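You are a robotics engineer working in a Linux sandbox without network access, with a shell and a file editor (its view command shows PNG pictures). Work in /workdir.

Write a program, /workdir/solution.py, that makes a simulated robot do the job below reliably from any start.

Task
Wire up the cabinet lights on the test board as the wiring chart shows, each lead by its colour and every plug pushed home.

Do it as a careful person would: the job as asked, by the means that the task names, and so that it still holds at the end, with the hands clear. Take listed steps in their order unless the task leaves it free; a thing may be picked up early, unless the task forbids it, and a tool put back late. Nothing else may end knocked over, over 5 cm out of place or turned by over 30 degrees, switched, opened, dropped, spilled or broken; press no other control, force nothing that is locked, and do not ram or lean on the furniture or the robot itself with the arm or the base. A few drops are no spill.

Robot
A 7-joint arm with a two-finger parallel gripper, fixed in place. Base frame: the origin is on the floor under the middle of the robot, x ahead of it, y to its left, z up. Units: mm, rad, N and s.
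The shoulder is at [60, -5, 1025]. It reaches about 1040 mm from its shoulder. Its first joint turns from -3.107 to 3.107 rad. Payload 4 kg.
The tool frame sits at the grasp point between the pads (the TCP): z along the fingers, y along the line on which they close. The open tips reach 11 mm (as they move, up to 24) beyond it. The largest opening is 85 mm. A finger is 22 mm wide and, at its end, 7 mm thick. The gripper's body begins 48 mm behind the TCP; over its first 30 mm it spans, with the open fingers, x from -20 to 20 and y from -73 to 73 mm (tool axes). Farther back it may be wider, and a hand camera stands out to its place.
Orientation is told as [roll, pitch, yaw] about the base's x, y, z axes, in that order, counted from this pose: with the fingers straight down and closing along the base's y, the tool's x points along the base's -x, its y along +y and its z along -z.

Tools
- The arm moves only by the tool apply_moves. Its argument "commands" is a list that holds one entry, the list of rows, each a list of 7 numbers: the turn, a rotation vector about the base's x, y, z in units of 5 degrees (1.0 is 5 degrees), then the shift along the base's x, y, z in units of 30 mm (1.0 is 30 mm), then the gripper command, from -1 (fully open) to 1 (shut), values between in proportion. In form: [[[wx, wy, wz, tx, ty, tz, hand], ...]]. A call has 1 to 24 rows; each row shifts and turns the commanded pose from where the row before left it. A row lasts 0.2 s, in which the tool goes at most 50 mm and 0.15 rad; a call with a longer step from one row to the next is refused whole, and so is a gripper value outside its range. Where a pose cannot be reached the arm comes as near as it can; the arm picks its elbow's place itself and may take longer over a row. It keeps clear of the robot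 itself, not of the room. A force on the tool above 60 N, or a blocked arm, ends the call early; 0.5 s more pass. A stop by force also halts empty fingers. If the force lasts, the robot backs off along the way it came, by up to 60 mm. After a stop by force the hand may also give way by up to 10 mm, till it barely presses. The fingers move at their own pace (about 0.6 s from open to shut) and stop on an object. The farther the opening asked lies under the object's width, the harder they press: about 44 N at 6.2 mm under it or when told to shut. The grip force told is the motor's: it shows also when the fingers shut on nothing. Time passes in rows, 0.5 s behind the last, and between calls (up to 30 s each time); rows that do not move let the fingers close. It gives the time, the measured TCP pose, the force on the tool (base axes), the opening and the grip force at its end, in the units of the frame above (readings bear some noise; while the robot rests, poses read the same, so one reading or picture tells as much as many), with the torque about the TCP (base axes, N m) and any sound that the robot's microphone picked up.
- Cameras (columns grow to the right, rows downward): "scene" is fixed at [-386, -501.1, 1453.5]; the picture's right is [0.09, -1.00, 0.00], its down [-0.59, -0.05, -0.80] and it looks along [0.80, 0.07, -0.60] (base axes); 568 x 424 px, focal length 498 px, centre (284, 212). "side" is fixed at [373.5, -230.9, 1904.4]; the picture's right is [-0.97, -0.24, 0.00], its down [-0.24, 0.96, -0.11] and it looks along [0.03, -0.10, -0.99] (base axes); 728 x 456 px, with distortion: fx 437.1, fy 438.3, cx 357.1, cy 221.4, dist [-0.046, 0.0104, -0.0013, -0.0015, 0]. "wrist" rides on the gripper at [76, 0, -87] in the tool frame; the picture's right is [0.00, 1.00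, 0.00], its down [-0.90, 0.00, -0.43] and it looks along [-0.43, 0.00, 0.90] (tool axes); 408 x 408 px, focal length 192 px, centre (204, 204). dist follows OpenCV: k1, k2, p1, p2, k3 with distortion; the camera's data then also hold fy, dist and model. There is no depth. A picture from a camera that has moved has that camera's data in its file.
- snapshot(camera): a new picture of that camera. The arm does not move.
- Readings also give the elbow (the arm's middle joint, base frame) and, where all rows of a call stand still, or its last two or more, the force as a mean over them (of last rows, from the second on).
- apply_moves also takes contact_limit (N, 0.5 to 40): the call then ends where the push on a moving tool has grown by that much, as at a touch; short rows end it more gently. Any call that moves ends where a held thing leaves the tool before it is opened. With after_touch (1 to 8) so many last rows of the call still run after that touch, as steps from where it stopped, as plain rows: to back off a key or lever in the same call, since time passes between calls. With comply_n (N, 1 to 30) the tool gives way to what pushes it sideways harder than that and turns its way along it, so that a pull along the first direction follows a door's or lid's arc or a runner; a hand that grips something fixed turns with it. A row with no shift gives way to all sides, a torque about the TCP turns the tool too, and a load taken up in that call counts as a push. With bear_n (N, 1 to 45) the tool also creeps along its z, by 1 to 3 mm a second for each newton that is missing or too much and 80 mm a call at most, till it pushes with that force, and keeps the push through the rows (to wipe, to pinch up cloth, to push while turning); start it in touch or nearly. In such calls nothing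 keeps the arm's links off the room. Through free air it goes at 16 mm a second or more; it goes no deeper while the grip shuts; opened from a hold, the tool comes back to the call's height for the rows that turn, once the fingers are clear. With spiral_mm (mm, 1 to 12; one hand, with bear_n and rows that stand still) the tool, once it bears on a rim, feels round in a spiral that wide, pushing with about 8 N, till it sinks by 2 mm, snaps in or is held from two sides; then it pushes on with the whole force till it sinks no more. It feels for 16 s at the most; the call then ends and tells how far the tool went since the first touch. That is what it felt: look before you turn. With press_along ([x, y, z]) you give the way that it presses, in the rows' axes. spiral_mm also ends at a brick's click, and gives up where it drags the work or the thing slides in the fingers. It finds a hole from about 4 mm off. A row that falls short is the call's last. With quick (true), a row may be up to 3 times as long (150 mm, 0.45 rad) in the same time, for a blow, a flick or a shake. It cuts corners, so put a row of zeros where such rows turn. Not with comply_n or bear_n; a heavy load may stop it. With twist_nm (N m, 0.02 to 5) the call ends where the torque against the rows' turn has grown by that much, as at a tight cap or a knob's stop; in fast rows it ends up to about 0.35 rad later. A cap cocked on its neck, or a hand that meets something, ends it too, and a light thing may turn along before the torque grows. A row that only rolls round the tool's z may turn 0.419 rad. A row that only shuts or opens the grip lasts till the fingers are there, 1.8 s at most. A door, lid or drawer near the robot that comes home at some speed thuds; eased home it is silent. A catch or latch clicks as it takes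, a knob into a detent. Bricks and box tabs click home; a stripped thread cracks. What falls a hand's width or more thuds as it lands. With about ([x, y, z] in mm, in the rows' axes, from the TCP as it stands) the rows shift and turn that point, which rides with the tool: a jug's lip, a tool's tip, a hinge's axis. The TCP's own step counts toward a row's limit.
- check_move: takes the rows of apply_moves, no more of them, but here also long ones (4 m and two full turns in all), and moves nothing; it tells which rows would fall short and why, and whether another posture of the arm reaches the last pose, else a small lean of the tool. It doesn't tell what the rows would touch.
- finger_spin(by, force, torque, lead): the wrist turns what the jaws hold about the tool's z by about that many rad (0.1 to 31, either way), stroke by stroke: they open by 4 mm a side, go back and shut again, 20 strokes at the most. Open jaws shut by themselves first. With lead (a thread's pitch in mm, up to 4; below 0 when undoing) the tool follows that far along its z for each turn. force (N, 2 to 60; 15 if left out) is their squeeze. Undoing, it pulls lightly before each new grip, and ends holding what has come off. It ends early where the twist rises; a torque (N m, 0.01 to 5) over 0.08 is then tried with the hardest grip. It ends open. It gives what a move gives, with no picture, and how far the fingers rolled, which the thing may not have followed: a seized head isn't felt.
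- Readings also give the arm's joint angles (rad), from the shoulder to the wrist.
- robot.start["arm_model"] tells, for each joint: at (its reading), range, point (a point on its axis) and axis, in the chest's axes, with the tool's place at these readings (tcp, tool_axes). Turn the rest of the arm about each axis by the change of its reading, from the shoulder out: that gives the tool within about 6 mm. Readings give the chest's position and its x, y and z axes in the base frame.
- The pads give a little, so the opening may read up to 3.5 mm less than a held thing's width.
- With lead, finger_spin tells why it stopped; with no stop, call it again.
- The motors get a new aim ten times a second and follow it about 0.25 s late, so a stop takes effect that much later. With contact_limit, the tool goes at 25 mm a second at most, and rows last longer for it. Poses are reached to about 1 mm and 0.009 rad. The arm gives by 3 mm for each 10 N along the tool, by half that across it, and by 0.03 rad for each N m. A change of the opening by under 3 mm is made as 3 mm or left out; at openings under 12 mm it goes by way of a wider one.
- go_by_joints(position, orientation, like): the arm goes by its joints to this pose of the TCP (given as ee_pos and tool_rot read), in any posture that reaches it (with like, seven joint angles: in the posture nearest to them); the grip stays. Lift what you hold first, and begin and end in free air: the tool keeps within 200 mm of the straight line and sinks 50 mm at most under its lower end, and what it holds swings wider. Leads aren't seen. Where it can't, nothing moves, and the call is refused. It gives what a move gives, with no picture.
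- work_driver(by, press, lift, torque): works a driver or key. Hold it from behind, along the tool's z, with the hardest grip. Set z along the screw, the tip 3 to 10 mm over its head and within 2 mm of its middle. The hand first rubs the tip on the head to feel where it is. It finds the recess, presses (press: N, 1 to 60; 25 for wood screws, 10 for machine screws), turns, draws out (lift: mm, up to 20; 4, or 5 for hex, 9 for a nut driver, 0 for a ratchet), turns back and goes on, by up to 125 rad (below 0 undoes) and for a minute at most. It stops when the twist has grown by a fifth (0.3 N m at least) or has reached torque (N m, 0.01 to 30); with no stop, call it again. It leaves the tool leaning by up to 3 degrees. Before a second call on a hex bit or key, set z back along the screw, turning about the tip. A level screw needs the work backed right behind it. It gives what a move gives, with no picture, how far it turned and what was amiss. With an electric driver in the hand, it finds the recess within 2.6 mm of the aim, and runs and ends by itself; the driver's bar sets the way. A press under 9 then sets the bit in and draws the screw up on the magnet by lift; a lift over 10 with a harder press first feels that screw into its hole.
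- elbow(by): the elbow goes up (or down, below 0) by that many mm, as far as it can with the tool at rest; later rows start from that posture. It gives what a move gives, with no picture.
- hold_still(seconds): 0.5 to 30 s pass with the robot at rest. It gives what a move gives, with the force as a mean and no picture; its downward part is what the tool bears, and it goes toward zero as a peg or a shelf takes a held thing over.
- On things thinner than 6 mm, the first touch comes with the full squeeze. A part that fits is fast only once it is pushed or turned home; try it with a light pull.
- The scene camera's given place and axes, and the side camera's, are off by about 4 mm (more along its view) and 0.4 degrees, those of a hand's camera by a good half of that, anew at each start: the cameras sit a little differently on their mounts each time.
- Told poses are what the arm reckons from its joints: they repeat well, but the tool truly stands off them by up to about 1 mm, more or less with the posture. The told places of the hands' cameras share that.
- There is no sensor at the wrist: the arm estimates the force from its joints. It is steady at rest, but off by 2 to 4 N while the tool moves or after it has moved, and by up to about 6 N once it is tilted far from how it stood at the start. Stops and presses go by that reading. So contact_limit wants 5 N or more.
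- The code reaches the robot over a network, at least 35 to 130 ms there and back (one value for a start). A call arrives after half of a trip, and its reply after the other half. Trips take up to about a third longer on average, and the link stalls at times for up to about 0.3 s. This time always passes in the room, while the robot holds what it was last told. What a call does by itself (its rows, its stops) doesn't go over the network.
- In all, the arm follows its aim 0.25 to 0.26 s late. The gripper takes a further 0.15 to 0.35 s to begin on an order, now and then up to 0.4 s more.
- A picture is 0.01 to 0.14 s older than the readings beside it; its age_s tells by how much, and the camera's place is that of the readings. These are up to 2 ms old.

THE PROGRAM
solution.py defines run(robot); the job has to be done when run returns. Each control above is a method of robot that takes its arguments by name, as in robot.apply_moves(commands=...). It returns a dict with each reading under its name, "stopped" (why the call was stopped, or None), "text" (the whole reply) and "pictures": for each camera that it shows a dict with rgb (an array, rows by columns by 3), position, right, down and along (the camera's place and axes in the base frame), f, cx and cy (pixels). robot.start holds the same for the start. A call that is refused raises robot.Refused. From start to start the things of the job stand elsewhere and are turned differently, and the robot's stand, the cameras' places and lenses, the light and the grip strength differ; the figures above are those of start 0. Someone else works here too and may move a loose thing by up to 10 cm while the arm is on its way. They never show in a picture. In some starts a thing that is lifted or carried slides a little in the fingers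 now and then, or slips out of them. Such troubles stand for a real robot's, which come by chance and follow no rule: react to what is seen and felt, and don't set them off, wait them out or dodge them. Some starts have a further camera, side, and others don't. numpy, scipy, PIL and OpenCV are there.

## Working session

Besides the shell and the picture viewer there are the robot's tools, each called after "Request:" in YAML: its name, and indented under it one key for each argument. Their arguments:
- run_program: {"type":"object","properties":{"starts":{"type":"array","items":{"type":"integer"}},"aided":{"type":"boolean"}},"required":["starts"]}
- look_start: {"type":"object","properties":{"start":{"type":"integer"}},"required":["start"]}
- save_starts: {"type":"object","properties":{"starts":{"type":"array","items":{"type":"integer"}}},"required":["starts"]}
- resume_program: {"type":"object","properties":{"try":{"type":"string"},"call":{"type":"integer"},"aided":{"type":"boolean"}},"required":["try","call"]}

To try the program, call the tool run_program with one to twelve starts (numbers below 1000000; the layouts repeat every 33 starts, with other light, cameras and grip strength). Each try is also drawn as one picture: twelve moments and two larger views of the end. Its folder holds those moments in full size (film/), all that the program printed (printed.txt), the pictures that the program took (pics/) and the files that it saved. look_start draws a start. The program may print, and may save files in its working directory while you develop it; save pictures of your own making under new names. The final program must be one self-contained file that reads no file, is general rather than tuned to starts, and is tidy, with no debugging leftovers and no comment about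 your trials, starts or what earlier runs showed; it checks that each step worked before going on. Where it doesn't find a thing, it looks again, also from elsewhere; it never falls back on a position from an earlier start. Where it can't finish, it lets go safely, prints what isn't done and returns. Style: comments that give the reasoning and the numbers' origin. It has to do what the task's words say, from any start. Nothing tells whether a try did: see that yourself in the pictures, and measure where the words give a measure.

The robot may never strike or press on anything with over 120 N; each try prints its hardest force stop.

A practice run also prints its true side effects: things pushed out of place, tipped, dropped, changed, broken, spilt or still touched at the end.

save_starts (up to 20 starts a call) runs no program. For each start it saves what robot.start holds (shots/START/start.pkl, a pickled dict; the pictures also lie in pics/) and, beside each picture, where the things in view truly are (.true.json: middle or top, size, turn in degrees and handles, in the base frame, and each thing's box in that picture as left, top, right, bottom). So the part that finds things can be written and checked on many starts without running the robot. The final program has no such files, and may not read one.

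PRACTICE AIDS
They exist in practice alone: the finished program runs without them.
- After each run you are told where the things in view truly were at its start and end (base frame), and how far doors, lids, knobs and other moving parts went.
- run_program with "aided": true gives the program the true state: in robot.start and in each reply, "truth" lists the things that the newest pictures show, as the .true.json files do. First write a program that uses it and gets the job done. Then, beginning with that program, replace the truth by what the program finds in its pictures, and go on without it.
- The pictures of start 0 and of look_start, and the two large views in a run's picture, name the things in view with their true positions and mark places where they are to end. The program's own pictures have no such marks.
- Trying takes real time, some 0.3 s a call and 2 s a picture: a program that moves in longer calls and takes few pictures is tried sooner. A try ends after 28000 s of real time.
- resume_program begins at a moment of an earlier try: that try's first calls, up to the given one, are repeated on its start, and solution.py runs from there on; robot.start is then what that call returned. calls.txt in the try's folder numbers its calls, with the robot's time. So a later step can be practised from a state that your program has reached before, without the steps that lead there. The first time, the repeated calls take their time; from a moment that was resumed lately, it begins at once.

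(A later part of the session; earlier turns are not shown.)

```bash
cd /workdir && cat src/g_job.py
```

```text
# ---------------------------------------------------------------------------------------------
# The job
# ---------------------------------------------------------------------------------------------

GRIP_OPENING = 28.0  # 8 mm to spare each side of a plug, yet it fits between plugs 38 mm apart
TRAVEL_Z = 95.0  # TCP over the board: the tips pass 30 mm over the devices
CARRY_Z = 52.0  # a carried plug's middle: the tips pass just over the devices, the cord stays slack
LANE_V = -70.0  # plugs are carried along here, 27 mm of air between barrel and devices
MOST_LEAN = math.radians(36)  # beyond it the camera comes down on the board
MOST_PULL = 11.0  # N; well over the force reading's error, half of what makes the board slide
HOME = np.array([0.0, -PLUG_HALF_LENGTH, 0.0])  # a seated plug's middle, from its socket's mouth
MOST_GAP = 2.3  # half of the 4.6 mm that a plug stands out while it rests against its catch
BUTTING = 6.8  # a plug stops 4.6 mm short at the catch and 10 at the face; its place in the hand is known to 2

# What the fingers hold: its width, its middle in the tool frame, the lean that keeps it level and,
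# for a cord, how far ahead its plug is.
Held = namedtuple("Held", "width middle lean ahead", defaults=[0.0])


class BoardMoved(Setback):
    """The board is no longer where it was measured."""


def grip_place(plug, lean):
    """The TCP that grips a lying plug.

    The tips' lowest corner stays 1.5 mm over the board and their foremost 4 mm behind the body's
    front, clear of the socket's face.
    """
    sin, cos = math.sin(lean), math.cos(lean)
    return (plug.middle + heading(plug.azimuth) * (PLUG_HALF_LENGTH - 4 - TIP_REACH * sin - FINGER_HALF_WIDTH * cos)
            + UP * (1.5 - PLUG_HALF_WIDTH + TIP_REACH * cos + FINGER_HALF_WIDTH * sin))


class Job:
    """Measures the board, reads the chart, then finds, carries, pushes home and checks plug after plug."""

    def __init__(self, robot):
        self.robot, self.arm = robot, Arm(robot)
        self.safe_height = self.arm.shoulder[2] + 55  # the tips pass over a chart standing on the table
        self.board = None
        self.wiring = None  # each socket's colour
        self.plugged = set()  # sockets with a plug in them
        self.home = set()  # those of them whose plug was last heard or seen to be home
        self.expected = {}  # the (u, v) at which each lead's loose end is expected
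        self.held = None
        self.grips = 0  # how often the fingers have come down on a lead
        self.dead_ends = []  # for the socket in hand: places where a plug was tried for in vain,
        self.tows = 0  # and how often its cord was

    @property
    def forward(self):
        return self.board.yaw + math.pi / 2

    @property
    def empty(self):
        return [k for k in range(len(SOCKETS)) if k not in self.plugged]

    def plugged_with(self, colour):
        return [k for k in self.plugged if self.wiring[k] == colour]

    def seated_plug(self, k):
        return Plug(self.board.to_base(SOCKETS[k] + HOME), self.forward)

    # ----- Getting about and looking -----

    def rise(self):
        """Straight up to the travel height, if the hand is below it."""
        level = self.board.origin[2] + TRAVEL_Z
        if self.arm.tcp[2] < level - 10:
            self.arm.move(np.array([*self.arm.tcp[:2], level]), stride=25)

    def fly(self, tcp, azimuth, lean):
        """Takes the empty hand to a pose by way of the travel height."""
        self.rise()
        if not self.arm.wrist_turned_over:  # a far leaning hand can straighten the wrist, and it tips back
            u = self.board.from_base(self.arm.tcp)[0]
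            self.arm.move(self.board.to_base([u / 2, LANE_V, 2 * TRAVEL_Z]))
            self.arm.turn_wrist_over(self.arm.bearing(self.board.origin), self.safe_height)
        level = self.board.origin[2] + TRAVEL_Z
        if tcp[2] < level - 10:
            self.arm.travel(np.array([*tcp[:2], level]), azimuth, lean)
        self.arm.travel(tcp, azimuth, lean)

    def view_of(self, point, distance, azimuth, least_lean=0.0, slant=0.3):
        """A picture of a point, leaning as far as the reach needs.

        slant is the sight line's angle to the fingers; 0.3 puts the point just clear of their tips.
        """
        sight = self.arm.camera + distance * np.array([-math.sin(slant), 0, math.cos(slant)])
        for lean in np.arange(least_lean, math.radians(60), 0.02):
            tcp = point - tool_axes(azimuth, lean) @ sight
            if self.arm.reaches(tcp, azimuth, lean):
                self.fly(tcp, azimuth, lean)
                return self.arm.look()
        raise Setback("a place to look at is out of reach")

    def overview(self, u, v=20.0):
        """From 270 mm a picture takes in the board's width and 280 mm to either side."""
        return self.view_of(self.board.to_base([u, v, 0]), 270, self.forward)

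    def scene_view(self):
        return View(self.robot.snapshot(camera="scene")["pictures"]["scene"])

    # ----- The board and the chart -----

    def find_board(self):
        """Finds the board roughly, with the fixed cameras; failing that the hand looks round too."""
        heights = np.arange(560.0, 1001.0, 20)  # from a low table to a high bench
        # A picture from the hand spans 1.6 rad of the table. The side where the hand is comes first,
        # and it keeps ahead of the robot, away from whatever stands beside it.
        side = math.copysign(0.8, self.arm.bearing(self.arm.tcp))

        def pictures():
            for camera in ("scene", "side"):
                if camera in self.robot.start["pictures"]:
                    yield [View(self.robot.start["pictures"][camera])]
            from_hand = []
            for bearing in (0.0, side, 0.0, -side):
                self.arm.turn_wrist_over(bearing, self.safe_height)
                from_hand.append(self.arm.look())
                yield from_hand
                yield [self.scene_view()]  # the arm may have been in its way

        for views in pictures():
            board, score = search_board(views, heights)
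            if score > 0.7:  # the board scores 0.8 and more, other woodwork under 0.6
                self.board = board
                return self.arm.turn_wrist_over(self.arm.bearing(board.origin), self.safe_height)
        raise Setback("the test board isn't to be seen")

    def feel_height(self):
        """The height of the board's top, by two light touches: pictures tell it only to about 6 mm."""
        heights = []
        self.arm.opening = 0
        for u in (-140, 140):  # in front of the devices, feeling from their height on down
            self.fly(self.board.to_base([u, LANE_V - 10, TIP_REACH + 40]), self.forward, 0)
            self.arm.move(self.arm.tcp - 52 * UP, stride=2.2, contact_limit=5)
            if not self.arm.reading["stopped"]:
                raise BoardMoved("the fingertips didn't meet the board")
            heights.append(self.arm.tcp[2] - TIP_REACH)
        self.arm.opening = WIDE_OPEN
        return min(min(heights) + 0.5, np.mean(heights))  # one that is much higher met a lead

    def survey(self):
        """Measures the board and the camera's mounting together, and notes where the leads lie."""
        self.arm.opening = WIDE_OPEN
        ends = (-330, 330)
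        wide = [self.overview(u) for u in ends]
        rough, score = search_board(wide, self.board.origin[2] + np.arange(-40, 41, 10))
        if score < 0.4:
            raise BoardMoved("the board isn't under the hand")
        self.arm.cast = measure_cast(wide, rough)
        for view in wide:
            view.set_cast(self.arm.cast)
        # The search steps by 0.044 rad, and the gap in its pattern lets it settle up to 20 mm too low.
        # From that far off an edge can latch onto a cord, so the fit sets out from several poses.
        guesses = [Board(rough.pose + [0, 0, higher, swing]) for higher in (0, 10, 20) for swing in (-0.015, 0.015)]
        self.board, _, fitting, _ = max((fit_board(wide, guess, [15, 15, 15, 0.03]) for guess in guesses),
                                        key=lambda fit: fit[2])
        if fitting < 0.5:  # 0.7 and more where it is right
            raise BoardMoved("the board's outline doesn't fit the pictures")
        self.board = Board([*self.board.origin[:2], self.feel_height(), self.board.yaw])
        # The mounting's error tells from the board's only when the hand is turned and leant.
        close = [self.view_of(self.board.to_base([u, -20, 20]), 170, self.forward + swing, lean)
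                 for u, swing, lean in ((170, 0.0, 0.4), (70, 0.7, 0.15), (0, -0.7, 0.15), (-130, 0.0, 0.15))]
        self.board, mount, fitting, mouths = fit_board(wide + close, self.board, [15, 15, 0.3, 0.03],
                                                       self.empty, self.arm.mount)
        if fitting < 0.6 or mouths < len(self.empty) / 2:
            raise BoardMoved("the board doesn't show clearly enough to be measured")
        self.arm.mount = mount
        for colour in COLOURS:
            plugs = [plug for view, u in zip(wide, ends)
                     for plug in self.loose_plugs(view, colour, self.board.to_base([u, 0, 0]), 260)]
            clearest = max(filter(self.on_board, plugs), key=lambda plug: plug.match, default=None)
            self.expected[colour] = self.board.from_base(clearest.middle)[:2] if clearest else (0.0, 0.0)

    def locate_board(self):
        """Surveys the board till it works; each go takes its pictures from where the last one put it."""
        for _ in range(4):
            try:
                return self.survey()
            except Setback as setback:
                print("Measuring the board again:", setback)
        raise Setback("the board can't be measured")

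    def follow_board(self, view):
        """The board is loose and may have slid: draws it onto the view."""
        leeway = [1.5, 1.5, 0.005, 0.002]  # its height was felt and stays; one view mustn't overrule the survey
        board, _, fitting, mouths = fit_board([view], self.board, leeway, self.empty, reaches=(6, 4, 3))
        if fitting < 0.4 and not mouths:
            raise BoardMoved("the board isn't where it was")
        self.board = board

    def read_wiring(self):
        """Reads the chart in the fixed camera's picture or, where that fails, with the hand's."""
        self.wiring = read_chart(View(self.robot.start["pictures"]["scene"]), self.board)
        for u, distance in ((0, 420), (-120, 420), (120, 420), (0, 520)):
            if self.wiring:
                return
            self.fly(self.board.to_base([u, LANE_V, 3 * TRAVEL_Z]), self.forward, 0)
            view = self.view_of(self.board.to_base(CHART_ROW + [u, 0, 0]), distance, self.forward, least_lean=0.6)
            self.wiring = read_chart(view, self.board) or read_chart(self.scene_view(), self.board)
        if not self.wiring:
            raise Setback("the wiring chart can't be read")

    # ----- Finding a plug -----

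    def on_board(self, plug):
        return self.board.from_base(plug.middle)[2] > 0

    def loose_plugs(self, view, colour, around, radius):
        """The plugs of a colour that the view shows near a point: none in a socket, none beyond its lead's reach."""
        homes = self.board.to_base(SOCKETS[self.plugged_with(colour)] + HOME)
        return [plug for plug in find_plugs(view, self.board, colour, around, radius)
                if all(np.linalg.norm(np.cross(home - view.eye, view.rays(view.project(plug.middle)))) > 14
                       and np.linalg.norm(home - plug.middle) < CORD_LENGTH + 2 * CORD_START for home in homes)]

    def failures_at(self, plug):
        return sum(np.linalg.norm(plug.middle - place) < 20 for place in self.dead_ends)

    def search_plug(self, k):
        """Looks over the board, from where it is expected outward, for a loose plug for socket k."""
        colour, doubtful = self.wiring[k], []

        def bother(plug):
            """The nearer plug comes first, as it may lie in the other's way, unless it has given trouble."""
            return np.linalg.norm(plug.middle - self.seated_plug(k).middle) + 40 * self.failures_at(plug)

        near_u, near_v = np.clip(self.expected[colour], (-350, -20), (350, 50))
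        for u, v in [(near_u, near_v), (near_u / 2, -110), (-330, 30), (0, 30), (330, 30)]:
            view = self.overview(u, v)
            self.follow_board(view)
            for_sure = []
            for plug in self.loose_plugs(view, colour, self.board.to_base([u, v, 0]), 260):
                # A plug in plain view fills 0.7 and more of its outline, less in the shade under the
                # socket. Shadows and dark clutter beside the board can pass for a black one.
                clear = (plug.match > 0.68 or bother(plug) < 60) and (colour != "black" or self.on_board(plug))
                (for_sure if clear and self.failures_at(plug) < 4 else doubtful).append(plug)
            if for_sure:
                return min(for_sure, key=bother)
        return max((plug for plug in doubtful if not self.failures_at(plug)), key=lambda plug: plug.match, default=None)

    def leans_for(self, plug):
        """The leans with which the arm reaches the plug and can lift it by 60 mm, least first."""
        return [lean for lean in np.arange(0, MOST_LEAN, 0.02)
                if self.arm.reaches(grip_place(plug, lean) + 60 * UP, plug.azimuth, lean)]

    def measure_plug(self, colour, plug):
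        """Looks at the plug from one side and then from just above its grip; gives it and that view."""
        self.arm.opening = GRIP_OPENING
        sights, lean = [], self.leans_for(plug)[0]
        for aside, above in ((95, 62), (0, 42)):  # the sight lines cross at some 30 degrees
            side = heading(plug.azimuth + math.pi / 2)
            side *= np.sign(side @ (self.arm.shoulder - plug.middle))
            place = grip_place(plug, lean) + aside * side + above * UP
            place[2] = max(place[2], self.board.origin[2] + TIP_REACH + above + 2)  # the tips clear the devices
            (self.arm.travel if sights else self.fly)(place, plug.azimuth, lean)
            view = self.arm.look()
            nearby = [seen for seen in self.loose_plugs(view, colour, plug.middle, 80)
                      if np.linalg.norm(seen.middle - plug.middle) < (25 if sights else 45)]
            sights.append((view, *view.likeness(colour, self.board)))
            # The hand's shadow can spoil the match; for a plug that was seen here before, a weaker one will do.
            plug = min(nearby or [fit_plug(sights[-1:], colour, plug)],
                       key=lambda seen: np.linalg.norm(seen.middle - plug.middle))
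            if plug.match < 0.5:
                raise Setback("the plug isn't where it was")
        both = fit_plug(sights, colour, plug)
        if both.match < 0.5:
            raise Setback("the two views of the plug don't agree")
        # The views tell height and dip only to 5 mm and 0.2 rad; within that the plug is taken to lie flat.
< truncated lines 273-290 >
..., :2] < blocks[:, 0, :2] - 2) | (points[..., :2] > blocks[:, 1, :2] + 2)).any(2)
        return (beside | (points[..., 2] > blocks[:, 1, 2])).all()

    @staticmethod
    def crowding(view, leads, plug, width, opening):
        """The share of a finger's way down and in that leads take up; a crossing cord makes about 0.17."""
        across = np.arange(width / 2 + 4, opening / 2 + FINGER_THICKNESS + 1)
        way = np.stack(np.meshgrid(np.arange(-15, 12, 1.5), across, [-4, 6]), -1)
        return max(view.at(leads, view.project(plug.middle + (way * [1, side, 1]) @ plug.axes.T)).mean()
                   for side in (1, -1))

    def plan_grip(self, view, spots, width):
        """The first of the spots on a lead that the fingers can take: (its index, lean, opening) or None."""
        # Shadows can pass for black, so that colour counts only once there is a seated plug to spare.
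        colours = [colour for colour in COLOURS if colour != "black" or self.plugged_with(colour)]
        leads = np.max([np.multiply(*view.likeness(colour, self.board)) > 0.7 for colour in colours], 0).astype(float)
        most_crowding = 0.07 + 0.04 * self.tows
        for index, spot in enumerate(spots):
            for lean in self.leans_for(spot)[:16:5]:
                for opening in (GRIP_OPENING, 22, 18):  # 18 still leaves 3 mm each side of a plug known to 1
                    if (spot.match > 0.4 and self.has_room(spot, lean, opening)
                            and self.crowding(view, leads, spot, width, opening) < most_crowding):
                        return index, lean, opening
        return None

    def grip(self, spot, width, lean, opening):
        """Comes down on a plug or cord and shuts the fingers on it."""
        self.grips += 1
        place = grip_place(spot, lean)
        above = np.array([*place[:2], max(place[2] + 42, self.board.origin[2] + TIP_REACH + 44)])
        if np.linalg.norm(above - self.arm.tcp) > 25:
            self.fly(above, spot.azimuth, lean)
        if opening != self.arm.opening:
            self.arm.set_opening(opening)
        self.arm.travel(above, spot.azimuth, lean, within=0.8)
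        # The tips have to get under a cord's middle, so for that they come down till they touch.
        lower = 1.5 if width < PLUG_HALF_WIDTH else 0.0
        self.arm.move(place - lower * UP, spot.azimuth, lean, stride=5, within=1.5, contact_limit=7)
        if np.linalg.norm(self.arm.tcp - place) > 3:
            raise Setback("the fingers met something on their way down")
        self.arm.set_opening(0)
        if not self.arm.holds(width):
            raise Setback("the fingers missed their hold")
        middle = (spot.middle - self.arm.tcp) @ self.arm.axes
        middle[1] = 0  # the pads centre it and square it up
        self.held = Held(width, middle, lean - spot.dip)

    def let_go(self):
        self.held = None
        if self.arm.opening == 0:
            self.arm.set_opening(GRIP_OPENING)
        self.rise()

    # ----- Carrying -----

    @property
    def held_spot(self):
        return self.board.from_base(self.arm.tcp + self.arm.axes @ self.held.middle)

    def shift(self, spot, azimuth=None, stride=20, contact_limit=MOST_PULL, **options):
        """Moves what is held, level, towards a spot in the board's frame; tells whether it got there."""
        azimuth = self.forward if azimuth is None else azimuth
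        tcp = self.board.to_base(spot) - tool_axes(azimuth, self.held.lean) @ self.held.middle
        arrived = self.arm.move(tcp, azimuth, self.held.lean, stride, contact_limit=contact_limit, **options)
        if not self.arm.holds(self.held.width):
            self.held = None
            raise Setback("the lead slipped out of the fingers")
        return arrived

    def carry(self, spot, azimuth=None, **options):
        """A shift that has to get there."""
        if not self.shift(spot, azimuth, **options):
            raise Setback("the lead is caught, or the hand is in the way of something")

    def lift_into_lane(self, height=CARRY_Z):
        """Lifts what is held and, from beside the devices, takes it round their corner."""
        u, v, _ = self.held_spot
        self.carry([u, v, height], self.arm.attitude[0])
        if v > -20:
            self.carry([u, -20, height])
            self.carry([u - 30 * np.sign(u), LANE_V, height])

    def bring(self, k):
        """Takes the held plug round the front of the devices to socket k."""
        u, v, _ = self.held_spot
        side = 1 if u > SOCKETS[k, 0] else -1
        self.lift_into_lane()
        # Drawn along by nearly the cord's length, the lead's other plug follows out in front of the
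        # devices; by all of it, the bow of the cord would take that plug over the board's edge.
        beyond = u - (CORD_LENGTH - 15) * side
        if v > -20 and not self.plugged_with(self.wiring[k]) and (SOCKETS[k, 0] - beyond) * side > 0:
            self.carry([beyond, LANE_V, CARRY_Z])
            side = -side
        self.carry([SOCKETS[k, 0] + 55 * side, LANE_V + 13, CARRY_Z])  # from here the socket shows beside the fingers
        self.follow_board(self.arm.look())
        self.carry([SOCKETS[k, 0], LANE_V + 13, CARRY_Z - 15])

    def set_down(self, k):
        """Lays the plug for socket k, held itself or by its cord, on a clear spot in the lane."""
        colour, ahead = self.wiring[k], self.held.ahead
        anchor = np.mean(SOCKETS[self.plugged_with(colour), 0].tolist() or [self.expected[colour][0]])
        # Within the cord's easy reach, 75 mm from the cords of seated plugs, else near the socket.
        spots = [u for u in range(-320, 321, 10) if 70 <= abs(u - anchor) <= 230]
        u = min(spots, key=lambda u: abs(u - SOCKETS[k, 0]) - 6 * min([75, *abs(u - SOCKETS[list(self.plugged), 0])]))
        slant = -0.7 * np.sign(u - anchor)  # outward, the way the stiff cord wants to lie
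        along = heading(math.pi / 2 + slant)
        spot = np.array([u, LANE_V - 5, PLUG_HALF_WIDTH]) - ahead * along
        height = CARRY_Z + min(ahead / 2, 50)  # a plug hangs from its cord
        self.lift_into_lane(height)
        self.carry([*(spot + ahead / 3 * along)[:2], height], self.forward + slant)
        self.shift(spot, self.forward + slant, stride=5, contact_limit=7)
        self.expected[colour] = (u, LANE_V)
        self.let_go()

    def tow(self, k, plug):
        """Moves a plug that the fingers can't get at, or that doesn't show, by its cord."""
        colour = self.wiring[k]
        if not plug and not self.plugged_with(colour):
            raise Setback("no loose plug is to be seen")
        known = plug or self.seated_plug(self.plugged_with(colour)[0])
        # From straight above, the cord's unknown height hardly shifts it in the picture.
        view = self.view_of(known.middle - 70 * heading(known.azimuth), 230, self.forward, slant=0.0)
        cord = trace_cord(view, self.board, colour, known)
        if not plug:  # followed from the seated plug; take it near where it ends, 60 mm from that plug at least
            cord = [Plug(spot.middle, spot.azimuth + math.pi, match=spot.match) for spot in cord[:4:-1]]
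        skipped = 3 * (self.tows % 3)  # try another place each time
        plan = self.plan_grip(view, cord[skipped:], 2 * CORD_RADIUS)
        self.tows += 1
        if not plan:
            raise Setback("there is no room for the fingers along the cord")
        index, lean, opening = plan
        spot = cord[skipped + index]
        self.grip(spot, 2 * CORD_RADIUS, lean, opening)
        self.held = self.held._replace(ahead=CORD_START + CORD_STEP * (skipped + index + 1))
        # First back and a little up, out from under seated plugs and away from the devices.
        self.carry(self.board.from_base(spot.middle - 25 * heading(spot.azimuth) + 12 * UP), spot.azimuth)
        self.set_down(k)

    # ----- Plugging in -----

    def push_home(self, k, offset=np.zeros(3)):
        """Pushes the plug straight in; gives how far it stopped short of home.

        The catch takes about 12 N and the loose board slides from about 22 N. The first push stays
        well under that, and only a second may go on to the board's limit.
        """
        home = SOCKETS[k] + HOME + offset
        for limit in (19, 24):
            self.shift(home + [0, 14, 0], stride=1.5, contact_limit=limit, within=20)
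            short = home[1] - self.held_spot[1]
            if "heard: snap" in self.arm.reading["text"]:  # the catch took, however the plug has slid in the fingers
                short = 0.0
                self.home.add(k)
            if not self.arm.reading["stopped"]:  # still pressing: ease off by the arm's give of 0.6 mm a newton
                push = -np.array(self.arm.reading["contact_force"]) @ heading(self.forward)
                self.arm.run_rows([(np.zeros(3), -0.6 * max(push - 2, 0) * heading(self.forward))])
            if not 2 < short < BUTTING:
                break
        return short

    def insert(self, k):
        """The mouth guides a barrel in from 2 mm off; where it butts, aim higher, lower and to the sides."""
        for offset in np.array([(0, 0, 0), (0, 0, 3), (0, 0, -3), (2.5, 0, 0), (-2.5, 0, 0)]):
            self.shift(SOCKETS[k] + HOME + offset - [0, BARREL_LENGTH + 7, 0], stride=10, within=0.5)
            if self.push_home(k, offset) < BUTTING:
                self.plugged.add(k)
                return self.let_go()
        self.carry([SOCKETS[k, 0], LANE_V + 13, SOCKETS[k, 2]])
        raise Setback("the plug doesn't enter its socket")

    def plug_in(self, k):
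        """Finds a plug of socket k's colour and plugs it in, or first moves it to where that can be done."""
        colour = self.wiring[k]
        plug, plan = self.search_plug(k), None
        if plug:
            self.dead_ends.append(plug.middle)
            if self.leans_for(plug) and self.failures_at(plug) != 3:  # twice by the plug, then by the cord
                plug, view = self.measure_plug(colour, plug)
                plan = self.plan_grip(view, [plug], 2 * PLUG_HALF_WIDTH)
        if not plan:
            return self.tow(k, plug)
        self.grip(plug, 2 * PLUG_HALF_WIDTH, *plan[1:])
        self.dead_ends.pop()
        self.expected[colour] = ((self.held_spot[0] + SOCKETS[k, 0]) / 2, LANE_V)  # its other plug follows part way
        self.bring(k)
        self.insert(k)

    def inspect(self, k):
        """Looks down on socket k and notes what it shows; gives the plug that is in it."""
        colour, sights = self.wiring[k], []
        was_home = k in self.home
        self.home.discard(k)
        # A plug that fell can lie right under its socket. Unless it was home and still looks it, a
        # second view from 80 mm to the side tells its height.
        for sideways in (0, -80 * np.sign(SOCKETS[k, 0])):
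            view = self.view_of(self.board.to_base(SOCKETS[k] + HOME + [sideways, 0, 0]), 155, self.forward, slant=-0.1)
            self.follow_board(view)
            sights.append((view, *view.likeness(colour, self.board)))
            plug = fit_plug(sights, colour, self.seated_plug(k))
            aside, gap, sag = SOCKETS[k] + HOME - self.board.from_base(plug.middle)
            askew = abs(wrapped(plug.azimuth - self.forward))
            # A socket holds its plug straight and 14 mm higher than it would lie on the board.
            in_line = plug.match > 0.4 and abs(aside) < PLUG_HALF_WIDTH and abs(sag) < 7 and askew < 0.2
            if in_line and abs(aside) < 3 and abs(gap) < MOST_GAP and (was_home or len(sights) > 1):
                self.home.add(k)
                break
        if not in_line or abs(gap) > BARREL_LENGTH - 1.5:
            self.plugged.discard(k)
            self.expected[colour] = (SOCKETS[k, 0], LANE_V)
            raise Setback("the plug isn't in its socket")
        return Plug(self.board.to_base(SOCKETS[k] + HOME - [0, gap, 0]), self.forward)

    def reseat(self, k, plug):
        """Takes a plug that stands out of its socket afresh and pushes it on."""
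        self.grip(plug, 2 * PLUG_HALF_WIDTH, min(self.leans_for(plug), default=MOST_LEAN), 22)
        self.push_home(k)
        self.let_go()

    def recover(self, k):
        """Frees the hand after a setback: what it holds goes on a clear spot, or else down where it is."""
        try:
            if self.held and k not in self.plugged:
                self.set_down(k)
        except Setback:
            if self.held:
                self.shift([*self.held_spot[:2], PLUG_HALF_WIDTH], self.arm.attitude[0], stride=5, contact_limit=7)
        finally:
            self.let_go()

    def connect(self, k):
        """Gets a plug of the right colour home in socket k, going back over what doesn't work."""
        self.dead_ends, self.tows = [], 0
        for _ in range(12):  # enough for a few slips, tows by the cord and fresh pushes in a row
            try:
                if k not in self.plugged:
                    self.plug_in(k)
                if k in self.plugged:
                    plug = self.inspect(k)
                    if k in self.home:
                        return
                    self.reseat(k, plug)
            except Setback as setback:
                print(f"{self.wiring[k]} plug, {SOCKET_NAMES[k]}: {setback}")
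                with suppress(Setback):
                    self.recover(k)
                if isinstance(setback, BoardMoved):
                    self.locate_board()

    def work(self):
        self.find_board()
        self.locate_board()
        self.read_wiring()
        # Inner leads first, as they lie in the outer ones' way; each to its farther socket first,
        # which draws its other plug out in front of the devices without crossing the cord.
        order = []
        for colour in sorted(COLOURS, key=lambda name: (self.expected[name][0] < 0, abs(self.expected[name][0]))):
            sockets = [k for k in self.empty if self.wiring[k] == colour]
            order += sorted(sockets, key=lambda k: -abs(SOCKETS[k, 0] - self.expected[colour][0]))
        for k in order:
            self.connect(k)
        # Work on one lead can pull on another: go over them all till a round needs no grip.
        for _ in range(3):
            grips = self.grips
            for k in range(len(SOCKETS)):
                self.connect(k)
            if self.grips == grips:
                break
        self.fly(self.board.to_base([0, LANE_V, 2.5 * TRAVEL_Z]), self.forward, 0)


def run(robot):
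    job = Job(robot)
    try:
        job.work()
    except Setback as setback:  # it comes with empty fingers: connect has laid down what they held
        print("Stopped:", setback)
        if job.board:
            with suppress(Setback):
                job.rise()
    for k, name in enumerate(SOCKET_NAMES):
        if k not in job.home:
            print("Not done: the plug for", name)
```

```bash
cd /workdir && cat lg.sh; ls runs/030_start25 runs/030_start25/pics runs/030_start29; cat runs/030_start25/printed.txt; cat runs/030_start25/calls.txt | cut -c1-200; cat src/z_fault.py; cat src/z_dev.py
```

```text
#!/bin/bash
grep -E "^(feel_height|search_plug|push_home|inspect|connect|grip|measure_plug|bring|insert|set_down|tow|plan_grip|reseat|survey|recover|read_wiring|FAULT)" runs/$1/log.txt | sed -E 's/ RAISED (Setback|BoardMoved)/ !/; s/ dip-?0 / /g; s/ tilt90//g; s/ +/ /g; s/Plug\(//g' | grep -E "^(search_plug|push_home|tow|reseat|feel|FAULT)| !|^plan_grip.*None" | sed -E 's/^search_plug \((\w+)\) ->/\1/; s/ err\[.*//; s/^push_home ->/ push/' | cut -c1-${2:-110} | tr '\n' '|' | sed -E 's/\|(yellow|blue|red|black)/\n\1/g'; echo
runs/030_start25:
001_find_board.pkl
002_find_board.pkl
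003_find_board.pkl
004_find_board.pkl
005_find_board.pkl
006_find_board.pkl
007_find_board.pkl
008_find_board.pkl
calls.txt
film
film.png
log.txt
pics
printed.txt
solution.py

runs/030_start25/pics:
000_scene.json
000_scene.png
000_side.json
000_side.png
000_wrist.json
000_wrist.png
005_wrist.json
005_wrist.png
006_scene.json
006_scene.png
010_wrist.json
010_wrist.png
011_scene.json
011_scene.png
015_wrist.json
015_wrist.png
016_scene.json
016_scene.png
020_wrist.json
020_wrist.png
021_scene.json
021_scene.png

runs/030_start29:
001_find_board.pkl
002_find_board.pkl
003_find_board.pkl
004_find_board.pkl
005_find_board.pkl
006_find_board.pkl
007_find_board.pkl
008_find_board.pkl
calls.txt
film
film.png
log.txt
pics
printed.txt
solution.py
Stopped: the test board isn't to be seen
Not done: the plug for driver OUT
Not done: the plug for sensor IN
Not done: the plug for sensor OUT
Not done: the plug for splitter IN
Not done: the plug for splitter A
Not done: the plug for splitter B
Not done: the plug for puck light IN
Not done: the plug for bar light IN
sim 68.0 calls 16 pics 8 real 166
1 11.1 s apply_moves
2 23.4 s go_by_joints
3 23.5 s snapshot
4 29.7 s snapshot
5 36.4 s apply_moves
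6 39.1 s go_by_joints
7 39.2 s snapshot
8 44.0 s snapshot
9 49.2 s apply_moves
10 52.0 s go_by_joints
11 52.0 s snapshot
12 58.5 s snapshot
13 65.2 s apply_moves
14 68.0 s go_by_joints
15 68.1 s snapshot
16 75.6 s snapshot
# ======== fault injection (dev only) ========
def _inject():
    rng = [None]; count = {'drop': 0, 'slide': 0, 'board': 0}
    def R():
        if rng[0] is None: rng[0] = np.random.default_rng(int(abs(SPY[0].start['pictures']['scene']['rgb'].sum())) % 100000)
        return rng[0]
    _carry = Job.carry
    def carry(s, spot, azimuth=None, **o):
        if count['drop'] < FAULTS.get('drop', 0) and R().random() < 0.12:
            count['drop'] += 1; f = R().random(); here = s.held_spot
            s.shift(here + f * (np.array(spot) - here), azimuth, **o)
            log('FAULT drop at', s.held_spot.round())
            s.arm.set_opening(24); s.arm.set_opening(0)
        return _carry(s, spot, azimuth, **o)
    Job.carry = carry
    _ins = Job.insert
    def insert(s, k):
        if count['slide'] < FAULTS.get('slide', 0) and R().random() < 0.4:
            count['slide'] += 1; d = R().uniform(-1, 1, 3) * [5, 0.15, 6]
            log('FAULT slide', d.round(2)); s.held = s.held._replace(middle=s.held.middle + [d[0], 0, d[2]], lean=s.held.lean + d[1])
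        return _ins(s, k)
    Job.insert = insert
    _con = Job.connect
    def connect(s, k):
        if count['board'] < FAULTS.get('board', 0) and R().random() < 0.25:
            count['board'] += 1; d = R().uniform(-1, 1, 4) * [70, 70, 0, 0.08]
            log('FAULT board', d.round(2)); s.board = Board(s.board.pose + d)
        return _con(s, k)
    Job.connect = connect
    if FAULTS.get('blind'):
        _v = View.__init__
        def vi(s, picture, *a):
            if picture['rgb'].shape[1] != 408: picture = dict(picture, rgb=picture['rgb'] * 0 + 90)
            _v(s, picture, *a)
        View.__init__ = vi
    if FAULTS.get('camera'):
        _v2 = View.__init__; cfg = []
        def vi2(s, picture, *a):
            if not cfg:
                key = np.array(SPY[0].start['pictures']['scene']['position'])
                cfg.append(min(FAULTS['camera'], key=lambda c: np.linalg.norm(key - c[0]))[1]); print('CAMERA', cfg[0])
            c = cfg[0]; im = picture['rgb'].astype(np.float32)
            if c.get('blur'): im = cv2.GaussianBlur(im, (0, 0), c['blur'])
            im = im * np.exp(np.array([.5, 0, -.5]) * c.get('cast', 0) + [0, c.get('green', 0), 0]) * c.get('gain', 1)
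            if c.get('noise'): im = im + R().normal(0, c['noise'], im.shape)
            _v2(s, dict(picture, rgb=np.clip(im, 0, 255).astype(np.uint8)), *a)
        View.__init__ = vi2

# ======== dev wrapper (not in the final file) ========
import pickle, time
_run = run
LOG = open('log.txt', 'w')
def log(*a):
    print(*a, file=LOG); LOG.flush()
class Spy:
    def __init__(s, r): s.r = r; s.start = r.start; s.Refused = r.Refused; s.now = []; s.n = 0; s.calls = 0; s.note(r.start); s.last = r.start
    def note(s, rep):
        if rep.get('truth'): s.now = rep['truth']
    def __getattr__(s, name):
        f = getattr(s.r, name)
        def g(**k):
            s.calls += 1
            rep = f(**k); s.note(rep); s.last = rep if 'ee_pos' in rep else s.last
            if name == 'snapshot':
                s.n += 1
                pic = dict(rep['pictures'][k['camera']]); pic.update(ee_pos=s.last['ee_pos'], tool_rot=s.last['tool_rot'], w=s.last['gripper_width'], truth=rep.get('truth'), tag=TAG[-1],
                    board=None if JOB[0].board is None else JOB[0].board.pose, mount=JOB[0].arm.mount, seated=sorted(JOB[0].plugged))
                pickle.dump(pic, open('%03d_%s.pkl' % (s.n, TAG[-1]), 'wb'))
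                log('  [%d] pic %d %s' % (s.calls, s.n, TAG[-1]))
            else:
                b = JOB[0].board
                log('  [%d] %s t%.1f' % (s.calls, name[:5], rep['clock']), np.round(b.from_base(rep['ee_pos']) if b else rep['ee_pos'], 1), 'F', np.round(np.array(rep['contact_force']) @ (b.axes if b else np.eye(3)), 1), 'w', rep['gripper_width'], 'q', np.round(rep['joint angles'], 1), (rep['stopped'] or '')[:70], *[l for l in rep['text'].split('\n') if 'sound' in l.lower() or 'click' in l.lower() or 'hear' in l.lower()])
            return rep
        return g
TAG = ['-']; JOB = [None]; SPY = [None]
def truth_of(p):
    T = [t for t in getattr(SPY[0], 'now', []) if 'plug' in t['name']]
    return min(T, key=lambda t: np.linalg.norm(np.array(t['centre']) - p)) if T else None
def fmt(x):
    b = JOB[0].board
    if isinstance(x, Plug):
        s = 'Plug(%s az%.0f dip%.0f m%.2f)' % (b.from_base(x.middle).round(1), math.degrees(wrapped(x.azimuth - JOB[0].forward)), math.degrees(x.dip), x.match)
        t = truth_of(x.middle)
        if t: s += ' err%s %.0f tilt%s' % (((x.middle - t['centre']) @ x.axes).round(1), math.degrees(wrapped(x.azimuth - math.radians(t['yaw'] + 90))), t['tilt'])
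        return s
    if isinstance(x, (list, tuple)): return '(' + ', '.join(map(fmt, x)) + ')'
    if isinstance(x, View): return 'view'
    if isinstance(x, Board): return 'Board%s' % np.r_[x.pose[:3], math.degrees(x.yaw)].round(2)
    if isinstance(x, (float, np.ndarray, np.floating)): return str(np.round(x, 2 if np.abs(x).max(initial=0) > .05 else 4))
    return str(x)
def trace(owner, name, tag=True):
    f = getattr(owner, name) if owner else globals()[name]
    def g(*a, **k):
        if tag: TAG.append(name)
        try:
            r = f(*a, **k); log(name, fmt(a[1:]) if owner and name in('connect','search_plug','grip','inspect','tow') else '', '->', fmt(r)); return r
        except Exception as e:
            log(name, fmt(a[1:]) if owner else '', 'RAISED', repr(e)); raise
        finally:
            if tag: TAG.pop()
    if owner: setattr(owner, name, g)
    else: globals()[name] = g
for _n in 'find_board survey feel_height read_wiring search_plug measure_plug plan_grip grip bring insert push_home inspect connect recover set_down tow reseat'.split():
    if hasattr(Job, _n): trace(Job, _n)
trace(Job, 'loose_plugs', False); trace(None, 'fit_board', False); trace(None, 'search_board', False)
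_fp = fit_plug
def fit_plug(sights, *a, **k):
    r = _fp(sights, *a, **k)
    if len(sights) > 1 or TAG[-1] == 'inspect': log('fit_plug', fmt(r))
    return r
_init = Job.__init__
def _i(s, r): JOB[0] = s; _init(s, r)
Job.__init__ = _i
_look = Arm.look
def _l(s):
    v = _look(s)
    if s.opening == 0:
        t = truth_of(s.tcp)
        if t: log('   TRUE in hand', ((np.array(t['centre']) - s.tcp) @ s.axes).round(1), 'board', JOB[0].board.from_base(t['centre']).round(1), 'tilt', t['tilt'], 'yaw', round(math.degrees(wrapped(math.radians(t['yaw'] + 90) - s.attitude[0]))))
    return v
Arm.look = _l
def run(robot):
    SPY[0] = Spy(robot); t = time.time()
    _run(SPY[0])
    print('sim', SPY[0].last['clock'], 'calls', SPY[0].calls, 'pics', SPY[0].n, 'real', round(time.time() - t))
```

```bash
cd /workdir && cat src/c_board.py src/f_arm.py
```

```text
# ---------------------------------------------------------------------------------------------
# Finding the board
# ---------------------------------------------------------------------------------------------

def search_board(views, heights):
    """The best match of 'a wooden oblong of the board's size with no wood round it', and its score.

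    The pictures are laid flat on a level plane; only at the right height has the oblong its true
    size. A perfect match scores 1. The views have to be from one camera.
    """
    cell = 10.0
    axis = np.arange(-1300, 1301, cell)  # the arm's reach plus half the board's length
    x, y = np.meshgrid(axis, axis)
    du, dv = np.meshgrid(*[np.arange(-540, 541, cell)] * 2)
    yaws = np.radians(np.arange(0, 180, 2.5))
    spectra = []
    for yaw in yaws:
        u = np.abs(du * math.cos(yaw) + dv * math.sin(yaw))
        v = np.abs(dv * math.cos(yaw) - du * math.sin(yaw))
        outside = np.maximum(u - BLOCKS[0, 1, 0], v - BLOCKS[0, 1, 1])
        wood = (outside < 0) & ((u > 290) | (v > 95))  # the devices take up the middle
        ring = (outside > 10) & (outside < 50)
        pattern = wood / wood.sum() - ring / ring.sum()
        spectra.append(np.conj(np.fft.rfft2(pattern, (288, 288))))
    best, pose = -1.0, None
    # The camera's colour cast isn't known yet; each tint serves for 0.13 to either side of it.
    for tint, z in product((0.0, 0.22, -0.22), heights):
        plane = np.stack([x, y, np.full_like(x, z)], -1)
        flat = sum(view.at((view.woodness(tint) - 0.5) * view.clear, view.project(plane)) for view in views)
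        spectrum = np.fft.rfft2(np.clip(flat, -0.5, 0.5), (288, 288))
        fitting = len(axis) - len(du) + 1
        for yaw, pattern in zip(yaws, spectra):
            score = np.fft.irfft2(spectrum * pattern)[:fitting, :fitting]
            row, column = np.unravel_index(score.argmax(), score.shape)
            if score[row, column] > best:
                best = score[row, column]
                pose = [axis[column + len(du) // 2], axis[row + len(du) // 2], z, yaw]
    if heading(pose[3] + math.pi / 2)[:2] @ pose[:2] < 0:  # the sockets face the robot
        pose[3] -= math.pi
    return Board(pose), best


def measure_cast(views, board):
    """The camera's colour cast: by how much the board's wood looks other than it is."""
    logs = np.log(np.vstack([view.raw[(view.blocks_seen(board) == 0) & (view.clear > 0)] for view in views]) + 4)
    return np.median(logs - logs.mean(1, keepdims=True), 0) - WOOD


def block_edges():
    """Points every 8 mm along the blocks' edges: place, direction and the edge's number."""
    points, directions, numbers = [], [], []
    for block in BLOCKS:
        for along in range(3):
            a, b = (along + 1) % 3, (along + 2) % 3
            for i, j in ((0, 0), (0, 1), (1, 0), (1, 1)):
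                number = len(numbers) and numbers[-1] + 1
                for t in np.arange(block[0, along] + 6, block[1, along] - 5, 8):  # corners are rounded
                    point = np.zeros(3)
                    point[[along, a, b]] = t, block[i, a], block[j, b]
                    points.append(point)
                    directions.append(np.eye(3)[along])
                    numbers.append(number)
    upper = np.array(points)[:, 2] >= 0  # the board's shaded sides melt into their shadow on the table
    return np.array(points)[upper], np.array(directions)[upper], np.array(numbers)[upper]


EDGE_POINTS, EDGE_DIRECTIONS, EDGE_NUMBERS = block_edges()


def peak_offset(before, peak, after):
    """Where the parabola through three neighbouring values peaks, from the middle one."""
    return 0.5 * (before - after) / np.minimum(before + after - 2 * peak, -1e-9)


def find_edges(view, board, reach):
    """Looks across each edge where wood should end, up to reach px either way, for where it does.

    Gives the sightings as rows (u, v, z, column, row, normal x, normal y, error in px), and the
    number of places that were looked at.
    """
    points = board.to_base(EDGE_POINTS)
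    pixels = view.project(points)
    tangent = view.project(board.to_base(EDGE_POINTS + EDGE_DIRECTIONS)) - pixels
    normal = tangent[:, ::-1] * [1, -1] / (np.linalg.norm(tangent, axis=1, keepdims=True) + 1e-9)
    wood = [board.first_hit(view.eye, view.rays(pixels + side * normal))[0] == 0 for side in (3, 0.2, -0.2, -3)]
    unhidden = board.first_hit(view.eye, view.rays(pixels))[1] > np.linalg.norm(points - view.eye, axis=1) - 1
    normal *= np.where(wood[0], 1, -1)[:, None]  # now it points into the wood
    keep = ((wood[0] == wood[1]) & (wood[1] != wood[2]) & (wood[2] == wood[3]) & unhidden
            & view.shows(pixels + 5 * normal) & view.shows(pixels - 5 * normal))
    pixels, normal = pixels[keep], normal[keep]
    steps = np.arange(-reach - 3, reach + 3.1, 0.5)
    lines = pixels[:, None] + steps[:, None] * normal[:, None]
    # Red minus blue mixes linearly at an edge, so its steepest rise is unbiased; the colour ratio
    # 3 px to either side tells an end of the wood from a shadow's edge or a cord.
    warmth = view.at(cv2.GaussianBlur(view.rgb[..., 0] - view.rgb[..., 2], (0, 0), 1.0), lines)
    ratio, seen = view.at(view.red_by_blue, lines), view.shows(lines)
    rise = np.gradient(warmth, axis=1)
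    inner, outer = ratio[:, 12:], ratio[:, :-12]
    likely = (inner > 0.3) & (inner < 1.0) & (inner - outer > 0.15) & (outer > -0.4) & seen[:, 12:] & seen[:, :-12]
    best = np.where(likely, rise[:, 6:-6], 0).argmax(1) + 6
    n = np.arange(len(best))
    before, peak, after = rise[n, best - 1], rise[n, best], rise[n, best + 1]
    found = likely[n, best - 6] & (peak >= np.maximum(before, after))
    offset = steps[best] + 0.5 * peak_offset(before, peak, after)
    # A rounded edge shows inside the sharp one, most so when it is seen along its diagonal.
    numbers, sight = EDGE_NUMBERS[keep], EDGE_POINTS[keep] - board.from_base(view.eye)
    across = np.cross(sight, EDGE_DIRECTIONS[keep])
    inset = ROUNDING * (np.abs(across).sum(1) / np.linalg.norm(across, axis=1) - 1)
    offset += inset * view.focal / np.linalg.norm(sight, axis=1)
    # Contact shadow shifts a whole edge by some 0.7 px, so its points don't average out.
    error = 0.7 * np.sqrt(np.bincount(numbers, minlength=1)[numbers])
    rows = np.column_stack([EDGE_POINTS[keep], pixels + offset[:, None] * normal, normal, error])
    return rows[found], len(rows)


def find_sockets(view, board, empty, reach):
    """Finds the empty sockets' mouths within reach mm; rows as from find_edges, two a socket."""
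    cell = 0.25
    radius = np.hypot(*np.meshgrid(*[np.arange(-6, 6.01, cell)] * 2))
    span = np.arange(-6 - reach, 6.01 + reach, cell)
    du, dz = np.meshgrid(span, span)
    grey = view.rgb.mean(2)
    rows = []
    for k in empty:
        patch = view.project(board.to_base(SOCKETS[k] + np.stack([du, 0 * du, dz], -1)))
        sight = SOCKETS[k] - board.from_base(view.eye)
        # A mouth seen flatter than about 17 degrees is a mere slit.
        if sight[1] < 0.3 * np.linalg.norm(sight) or not view.shows(patch[::8, ::8]).all():
            continue
        # The hole is 6.6 mm wide, its rim 8.2 mm. A thin rim never matches as well as a disc.
        pattern, needed = ((radius > 3.1) & (radius < 4.1), 0.7) if k in ON_BLACK else (radius > 3.3, 0.87)
        match = cv2.matchTemplate(view.at(grey, patch), cv2.GaussianBlur(pattern.astype(np.float32), (0, 0), 2),
                                  cv2.TM_CCOEFF_NORMED)
        _, score, _, (i, j) = cv2.minMaxLoc(match)
        if score < needed or min(i, j) == 0 or max(i, j) == len(match) - 1:
            continue
        shift = np.array([i + peak_offset(*match[j, i - 1:i + 2]), j + peak_offset(*match[j - 1:j + 2, i])])
        shift = shift * cell - reach
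        pixel = view.project(board.to_base(SOCKETS[k] + [shift[0], 0, shift[1]]))
        rows += [[*SOCKETS[k], *pixel, *normal, 0.2] for normal in ((1, 0), (0, 1))]
    return np.array(rows).reshape(-1, 8)


def misses(view, board, rows):
    """By how many px each sighting lies off the model."""
    return ((view.project(board.to_base(rows[:, :3])) - rows[:, 3:5]) * rows[:, 5:7]).sum(1)


def fit_board(views, board, leeway, empty=(), mount=None, reaches=(12, 12, 6, 3, 3)):
    """Draws the model onto the edges and sockets that the views show, with a narrowing search.

    leeway is how far x, y, z and yaw may be off. With mount, that of the hand camera is fitted
    as well. Gives the board, the mount, the share of the edges that fit and the sockets seen.
    """
    guess = board.pose
    state = np.concatenate([guess, [] if mount is None else mount])
    # The hand camera sits off its given place by about 2.3 mm and 0.23 degrees.
    prior = np.concatenate([guess, np.zeros(6)])[:len(state)]
    spread = np.concatenate([leeway, [2.3] * 3, [0.004] * 3])[:len(state)]

    def adopt(values):
        if mount is not None:
            for view in views:
                view.set_mount(values[4:])
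        return Board(values[:4])

    for reach in reaches:
        board = adopt(state)
        edges, expected = zip(*[find_edges(view, board, reach) for view in views])
        mouths = [find_sockets(view, board, empty if reach <= 6 else (), 4) for view in views]
        sightings = [np.vstack(pair) for pair in zip(edges, mouths)]

        def residuals(values):
            candidate, parts = adopt(values), [(values - prior) / spread]
            for view, rows in zip(views, sightings):
                off = misses(view, candidate, rows)
                parts.append(off / np.sqrt(1 + (off * 3 / reach) ** 2) ** 0.8 / rows[:, 7])  # strays count little
            return np.concatenate(parts)

        state = least_squares(residuals, state, x_scale=spread, max_nfev=25).x
    board = adopt(state)
    fitting = sum((np.abs(misses(view, board, rows)) < 2).sum() for view, rows in zip(views, edges))
    # Ten places are counted as fitting beforehand, so that a view with hardly an edge raises no alarm.
    return board, state[4:], (fitting + 10) / (sum(expected) + 10), sum(map(len, mouths)) // 2



# ---------------------------------------------------------------------------------------------
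# The arm
# ---------------------------------------------------------------------------------------------

FINGERS_DOWN = np.diag([-1.0, 1.0, -1.0])  # the tool's axes at roll = pitch = yaw = 0
WIDE_OPEN = 85.0
TIP_REACH = 24.0  # of the nearly shut fingers, beyond the TCP
FINGER_HALF_WIDTH = 11.0
FINGER_THICKNESS = 9.0  # with its pad and some play


class Setback(Exception):
    """A step didn't work out."""


def tool_axes(azimuth, lean):
    """Fingers closing level and across the azimuth, leaning forward, the camera behind them."""
    return turn(azimuth * UP) @ turn([0, -lean, 0]) @ FINGERS_DOWN


class Arm:
    """The robot's controls in terms of poses, with its latest reading."""

    def __init__(self, robot):
        self.robot, self.reading = robot, robot.start
        self.opening = min(robot.start["gripper_width"], WIDE_OPEN)  # as asked, not as measured
        self.camera = (robot.start["pictures"]["wrist"]["position"] - self.tcp) @ self.axes  # in the tool frame
        self.mount, self.cast = np.zeros(6), np.zeros(3)  # of the hand's camera, as View takes them
        model = robot.start["arm_model"]
        joints = np.array(model["point"], float)
        self.shoulder = np.array([*joints[0, :2], joints[1, 2]]) + robot.start["chest position"]
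        self.hand_length = np.linalg.norm(model["tcp"] - joints[5])
        # 97 % of the full stretch keeps the elbow bent by about 0.5 rad, away from the singularity.
        self.stretch = 0.97 * (np.linalg.norm(joints[3] - joints[1]) + np.linalg.norm(joints[5] - joints[3]))

    @property
    def tcp(self):
        return np.array(self.reading["ee_pos"], float)

    @property
    def axes(self):
        return Rotation.from_euler("xyz", self.reading["tool_rot"]).as_matrix() @ FINGERS_DOWN

    @property
    def attitude(self):
        """The (azimuth, lean) that tool_axes would need to give the present axes."""
        side, fingers = self.axes[:, 1], self.axes[:, 2]
        azimuth = math.atan2(-side[0], side[1])
        return azimuth, math.atan2(fingers @ heading(azimuth), -fingers[2])

    def bearing(self, point):
        return math.atan2(point[1] - self.shoulder[1], point[0] - self.shoulder[0])

    def reaches(self, tcp, azimuth, lean):
        """Whether a pose lies within the arm's stretch and the wrist's roll.

        The roll ends 3.05 rad from pointing outward, and the elbow's swing takes up to 0.5 of that.
        """
        wrist = tcp - self.hand_length * tool_axes(azimuth, lean)[:, 2]
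        return np.linalg.norm(wrist - self.shoulder) < self.stretch and abs(wrapped(azimuth - self.bearing(tcp))) < 2.5

    def run_rows(self, steps, **options):
        """Runs (turn, shift) steps with the present grip; tells whether they ran without a stop."""
        grip = 1 - 2 * self.opening / WIDE_OPEN
        rows = [[*map(float, np.degrees(rotation) / 5), *map(float, shift / 30), grip] for rotation, shift in steps]
        for first in range(0, len(rows), 24):
            try:
                self.reading = self.robot.apply_moves(commands=[rows[first:first + 24]], **options)
            except self.robot.Refused as refusal:
                raise Setback(f"a move was refused: {refusal}") from refusal
            if self.reading["stopped"]:
                return False
        return True

    def steps_to(self, tcp, azimuth, lean, stride):
        """The straight way to a pose, in steps of stride mm and 0.11 rad at most (a row may turn 0.15)."""
        from_azimuth, from_lean = self.attitude
        # The wrist's roll ends half a turn from pointing outward, so it never turns through that.
        from_bearing, to_bearing = self.bearing(self.tcp), self.bearing(tcp)
        swing = (wrapped(azimuth - to_bearing) + wrapped(to_bearing - from_bearing)
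                 - wrapped(from_azimuth - from_bearing))
        cant = Rotation.from_matrix(self.axes @ tool_axes(from_azimuth, from_lean).T).as_rotvec()  # to level out
        shift, angle = tcp - self.tcp, math.hypot(swing, lean - from_lean) + np.linalg.norm(cant)
        count = math.ceil(max(np.linalg.norm(shift) / stride, angle / 0.11, 1))
        poses = [turn((1 - t) * cant) @ tool_axes(from_azimuth + swing * t, from_lean + (lean - from_lean) * t)
                 for t in np.linspace(0, 1, count + 1)]
        return [(Rotation.from_matrix(b @ a.T).as_rotvec(), shift / count) for a, b in zip(poses, poses[1:])]

    def move(self, tcp, azimuth=None, lean=None, stride=36, within=3.0, **options):
        """Goes straight to a pose and trims it to within so many mm; tells whether it got there."""
        if azimuth is None:
            azimuth, lean = self.attitude
        for _ in range(3):
            if not self.run_rows(self.steps_to(tcp, azimuth, lean, stride), **options):
                return False
            miss = np.linalg.norm(tcp - self.tcp)
            # Free air reads up to 6 N; more means that something is in the way, and trimming would press on it.
            if miss < within or np.linalg.norm(self.reading["contact_force"]) > 9:
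                break
        return miss < within + 2

    def travel(self, tcp, azimuth=None, lean=None, **options):
        """A move that has to get there."""
        if not self.move(tcp, azimuth, lean, **options):
            raise Setback("the hand didn't get where it should")

    def set_opening(self, opening):
        self.opening = opening
        self.run_rows([(np.zeros(3), np.zeros(3))] * 4)  # up to 0.75 s till the fingers start, 0.6 s to go

    def holds(self, width):
        """Whether the fingers are shut on something this wide; the 2.6 mm allow for the pads' give."""
        return self.opening == 0 and abs(self.reading["gripper_width"] - width) < 2.6

    @property
    def wrist_turned_over(self):
        return self.reading["joint angles"][5] < 0

    def turn_wrist_over(self, bearing, height):
        """Takes the posture in which the wrist's roll is mid-range with the camera behind the fingers.

        The hand swings out on the way, and the move is refused where that strays too far from the
        straight line. Any place near the bearing will do, so several are offered.
        """
        self.move(np.array([*self.tcp[:2], height]))
        first = 1 if self.reading["joint angles"][2] > 0 else -1
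        for aside, radius, side in product((0, 0.3, -0.3, 0.6, -0.6), (400, 450, 350), (first, -first)):
            azimuth = bearing + aside
            place = [*(self.shoulder + radius * heading(azimuth))[:2].tolist(), height]
            # That posture for such a place, from the arm's model, with the elbow out to either side.
            posture = [azimuth + 0.67 * side, 0.3, 0.9 * side, 1.5, 2.9 * side, -1.45, 0.25 * side]
            with suppress(self.robot.Refused):
                self.reading = self.robot.go_by_joints(position=place, orientation=[0.0, 0.0, azimuth], like=posture)
                if self.wrist_turned_over and not self.reading["stopped"]:
                    return
        raise Setback("the wrist can't be turned over")

    def look(self):
        """A picture from the hand. It's up to 0.14 s older than its pose, so the arm has to be at rest."""
        for _ in range(4):
            view = View(self.robot.snapshot(camera="wrist")["pictures"]["wrist"], self.mount, self.cast)
            if np.linalg.norm(view.told_eye - self.tcp - self.axes @ self.camera) < 1.2:
                break
            self.reading = self.robot.hold_still(seconds=0.5)
        view.mask_gripper(self.tcp, self.axes, self.reading["gripper_width"])
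        return view
```

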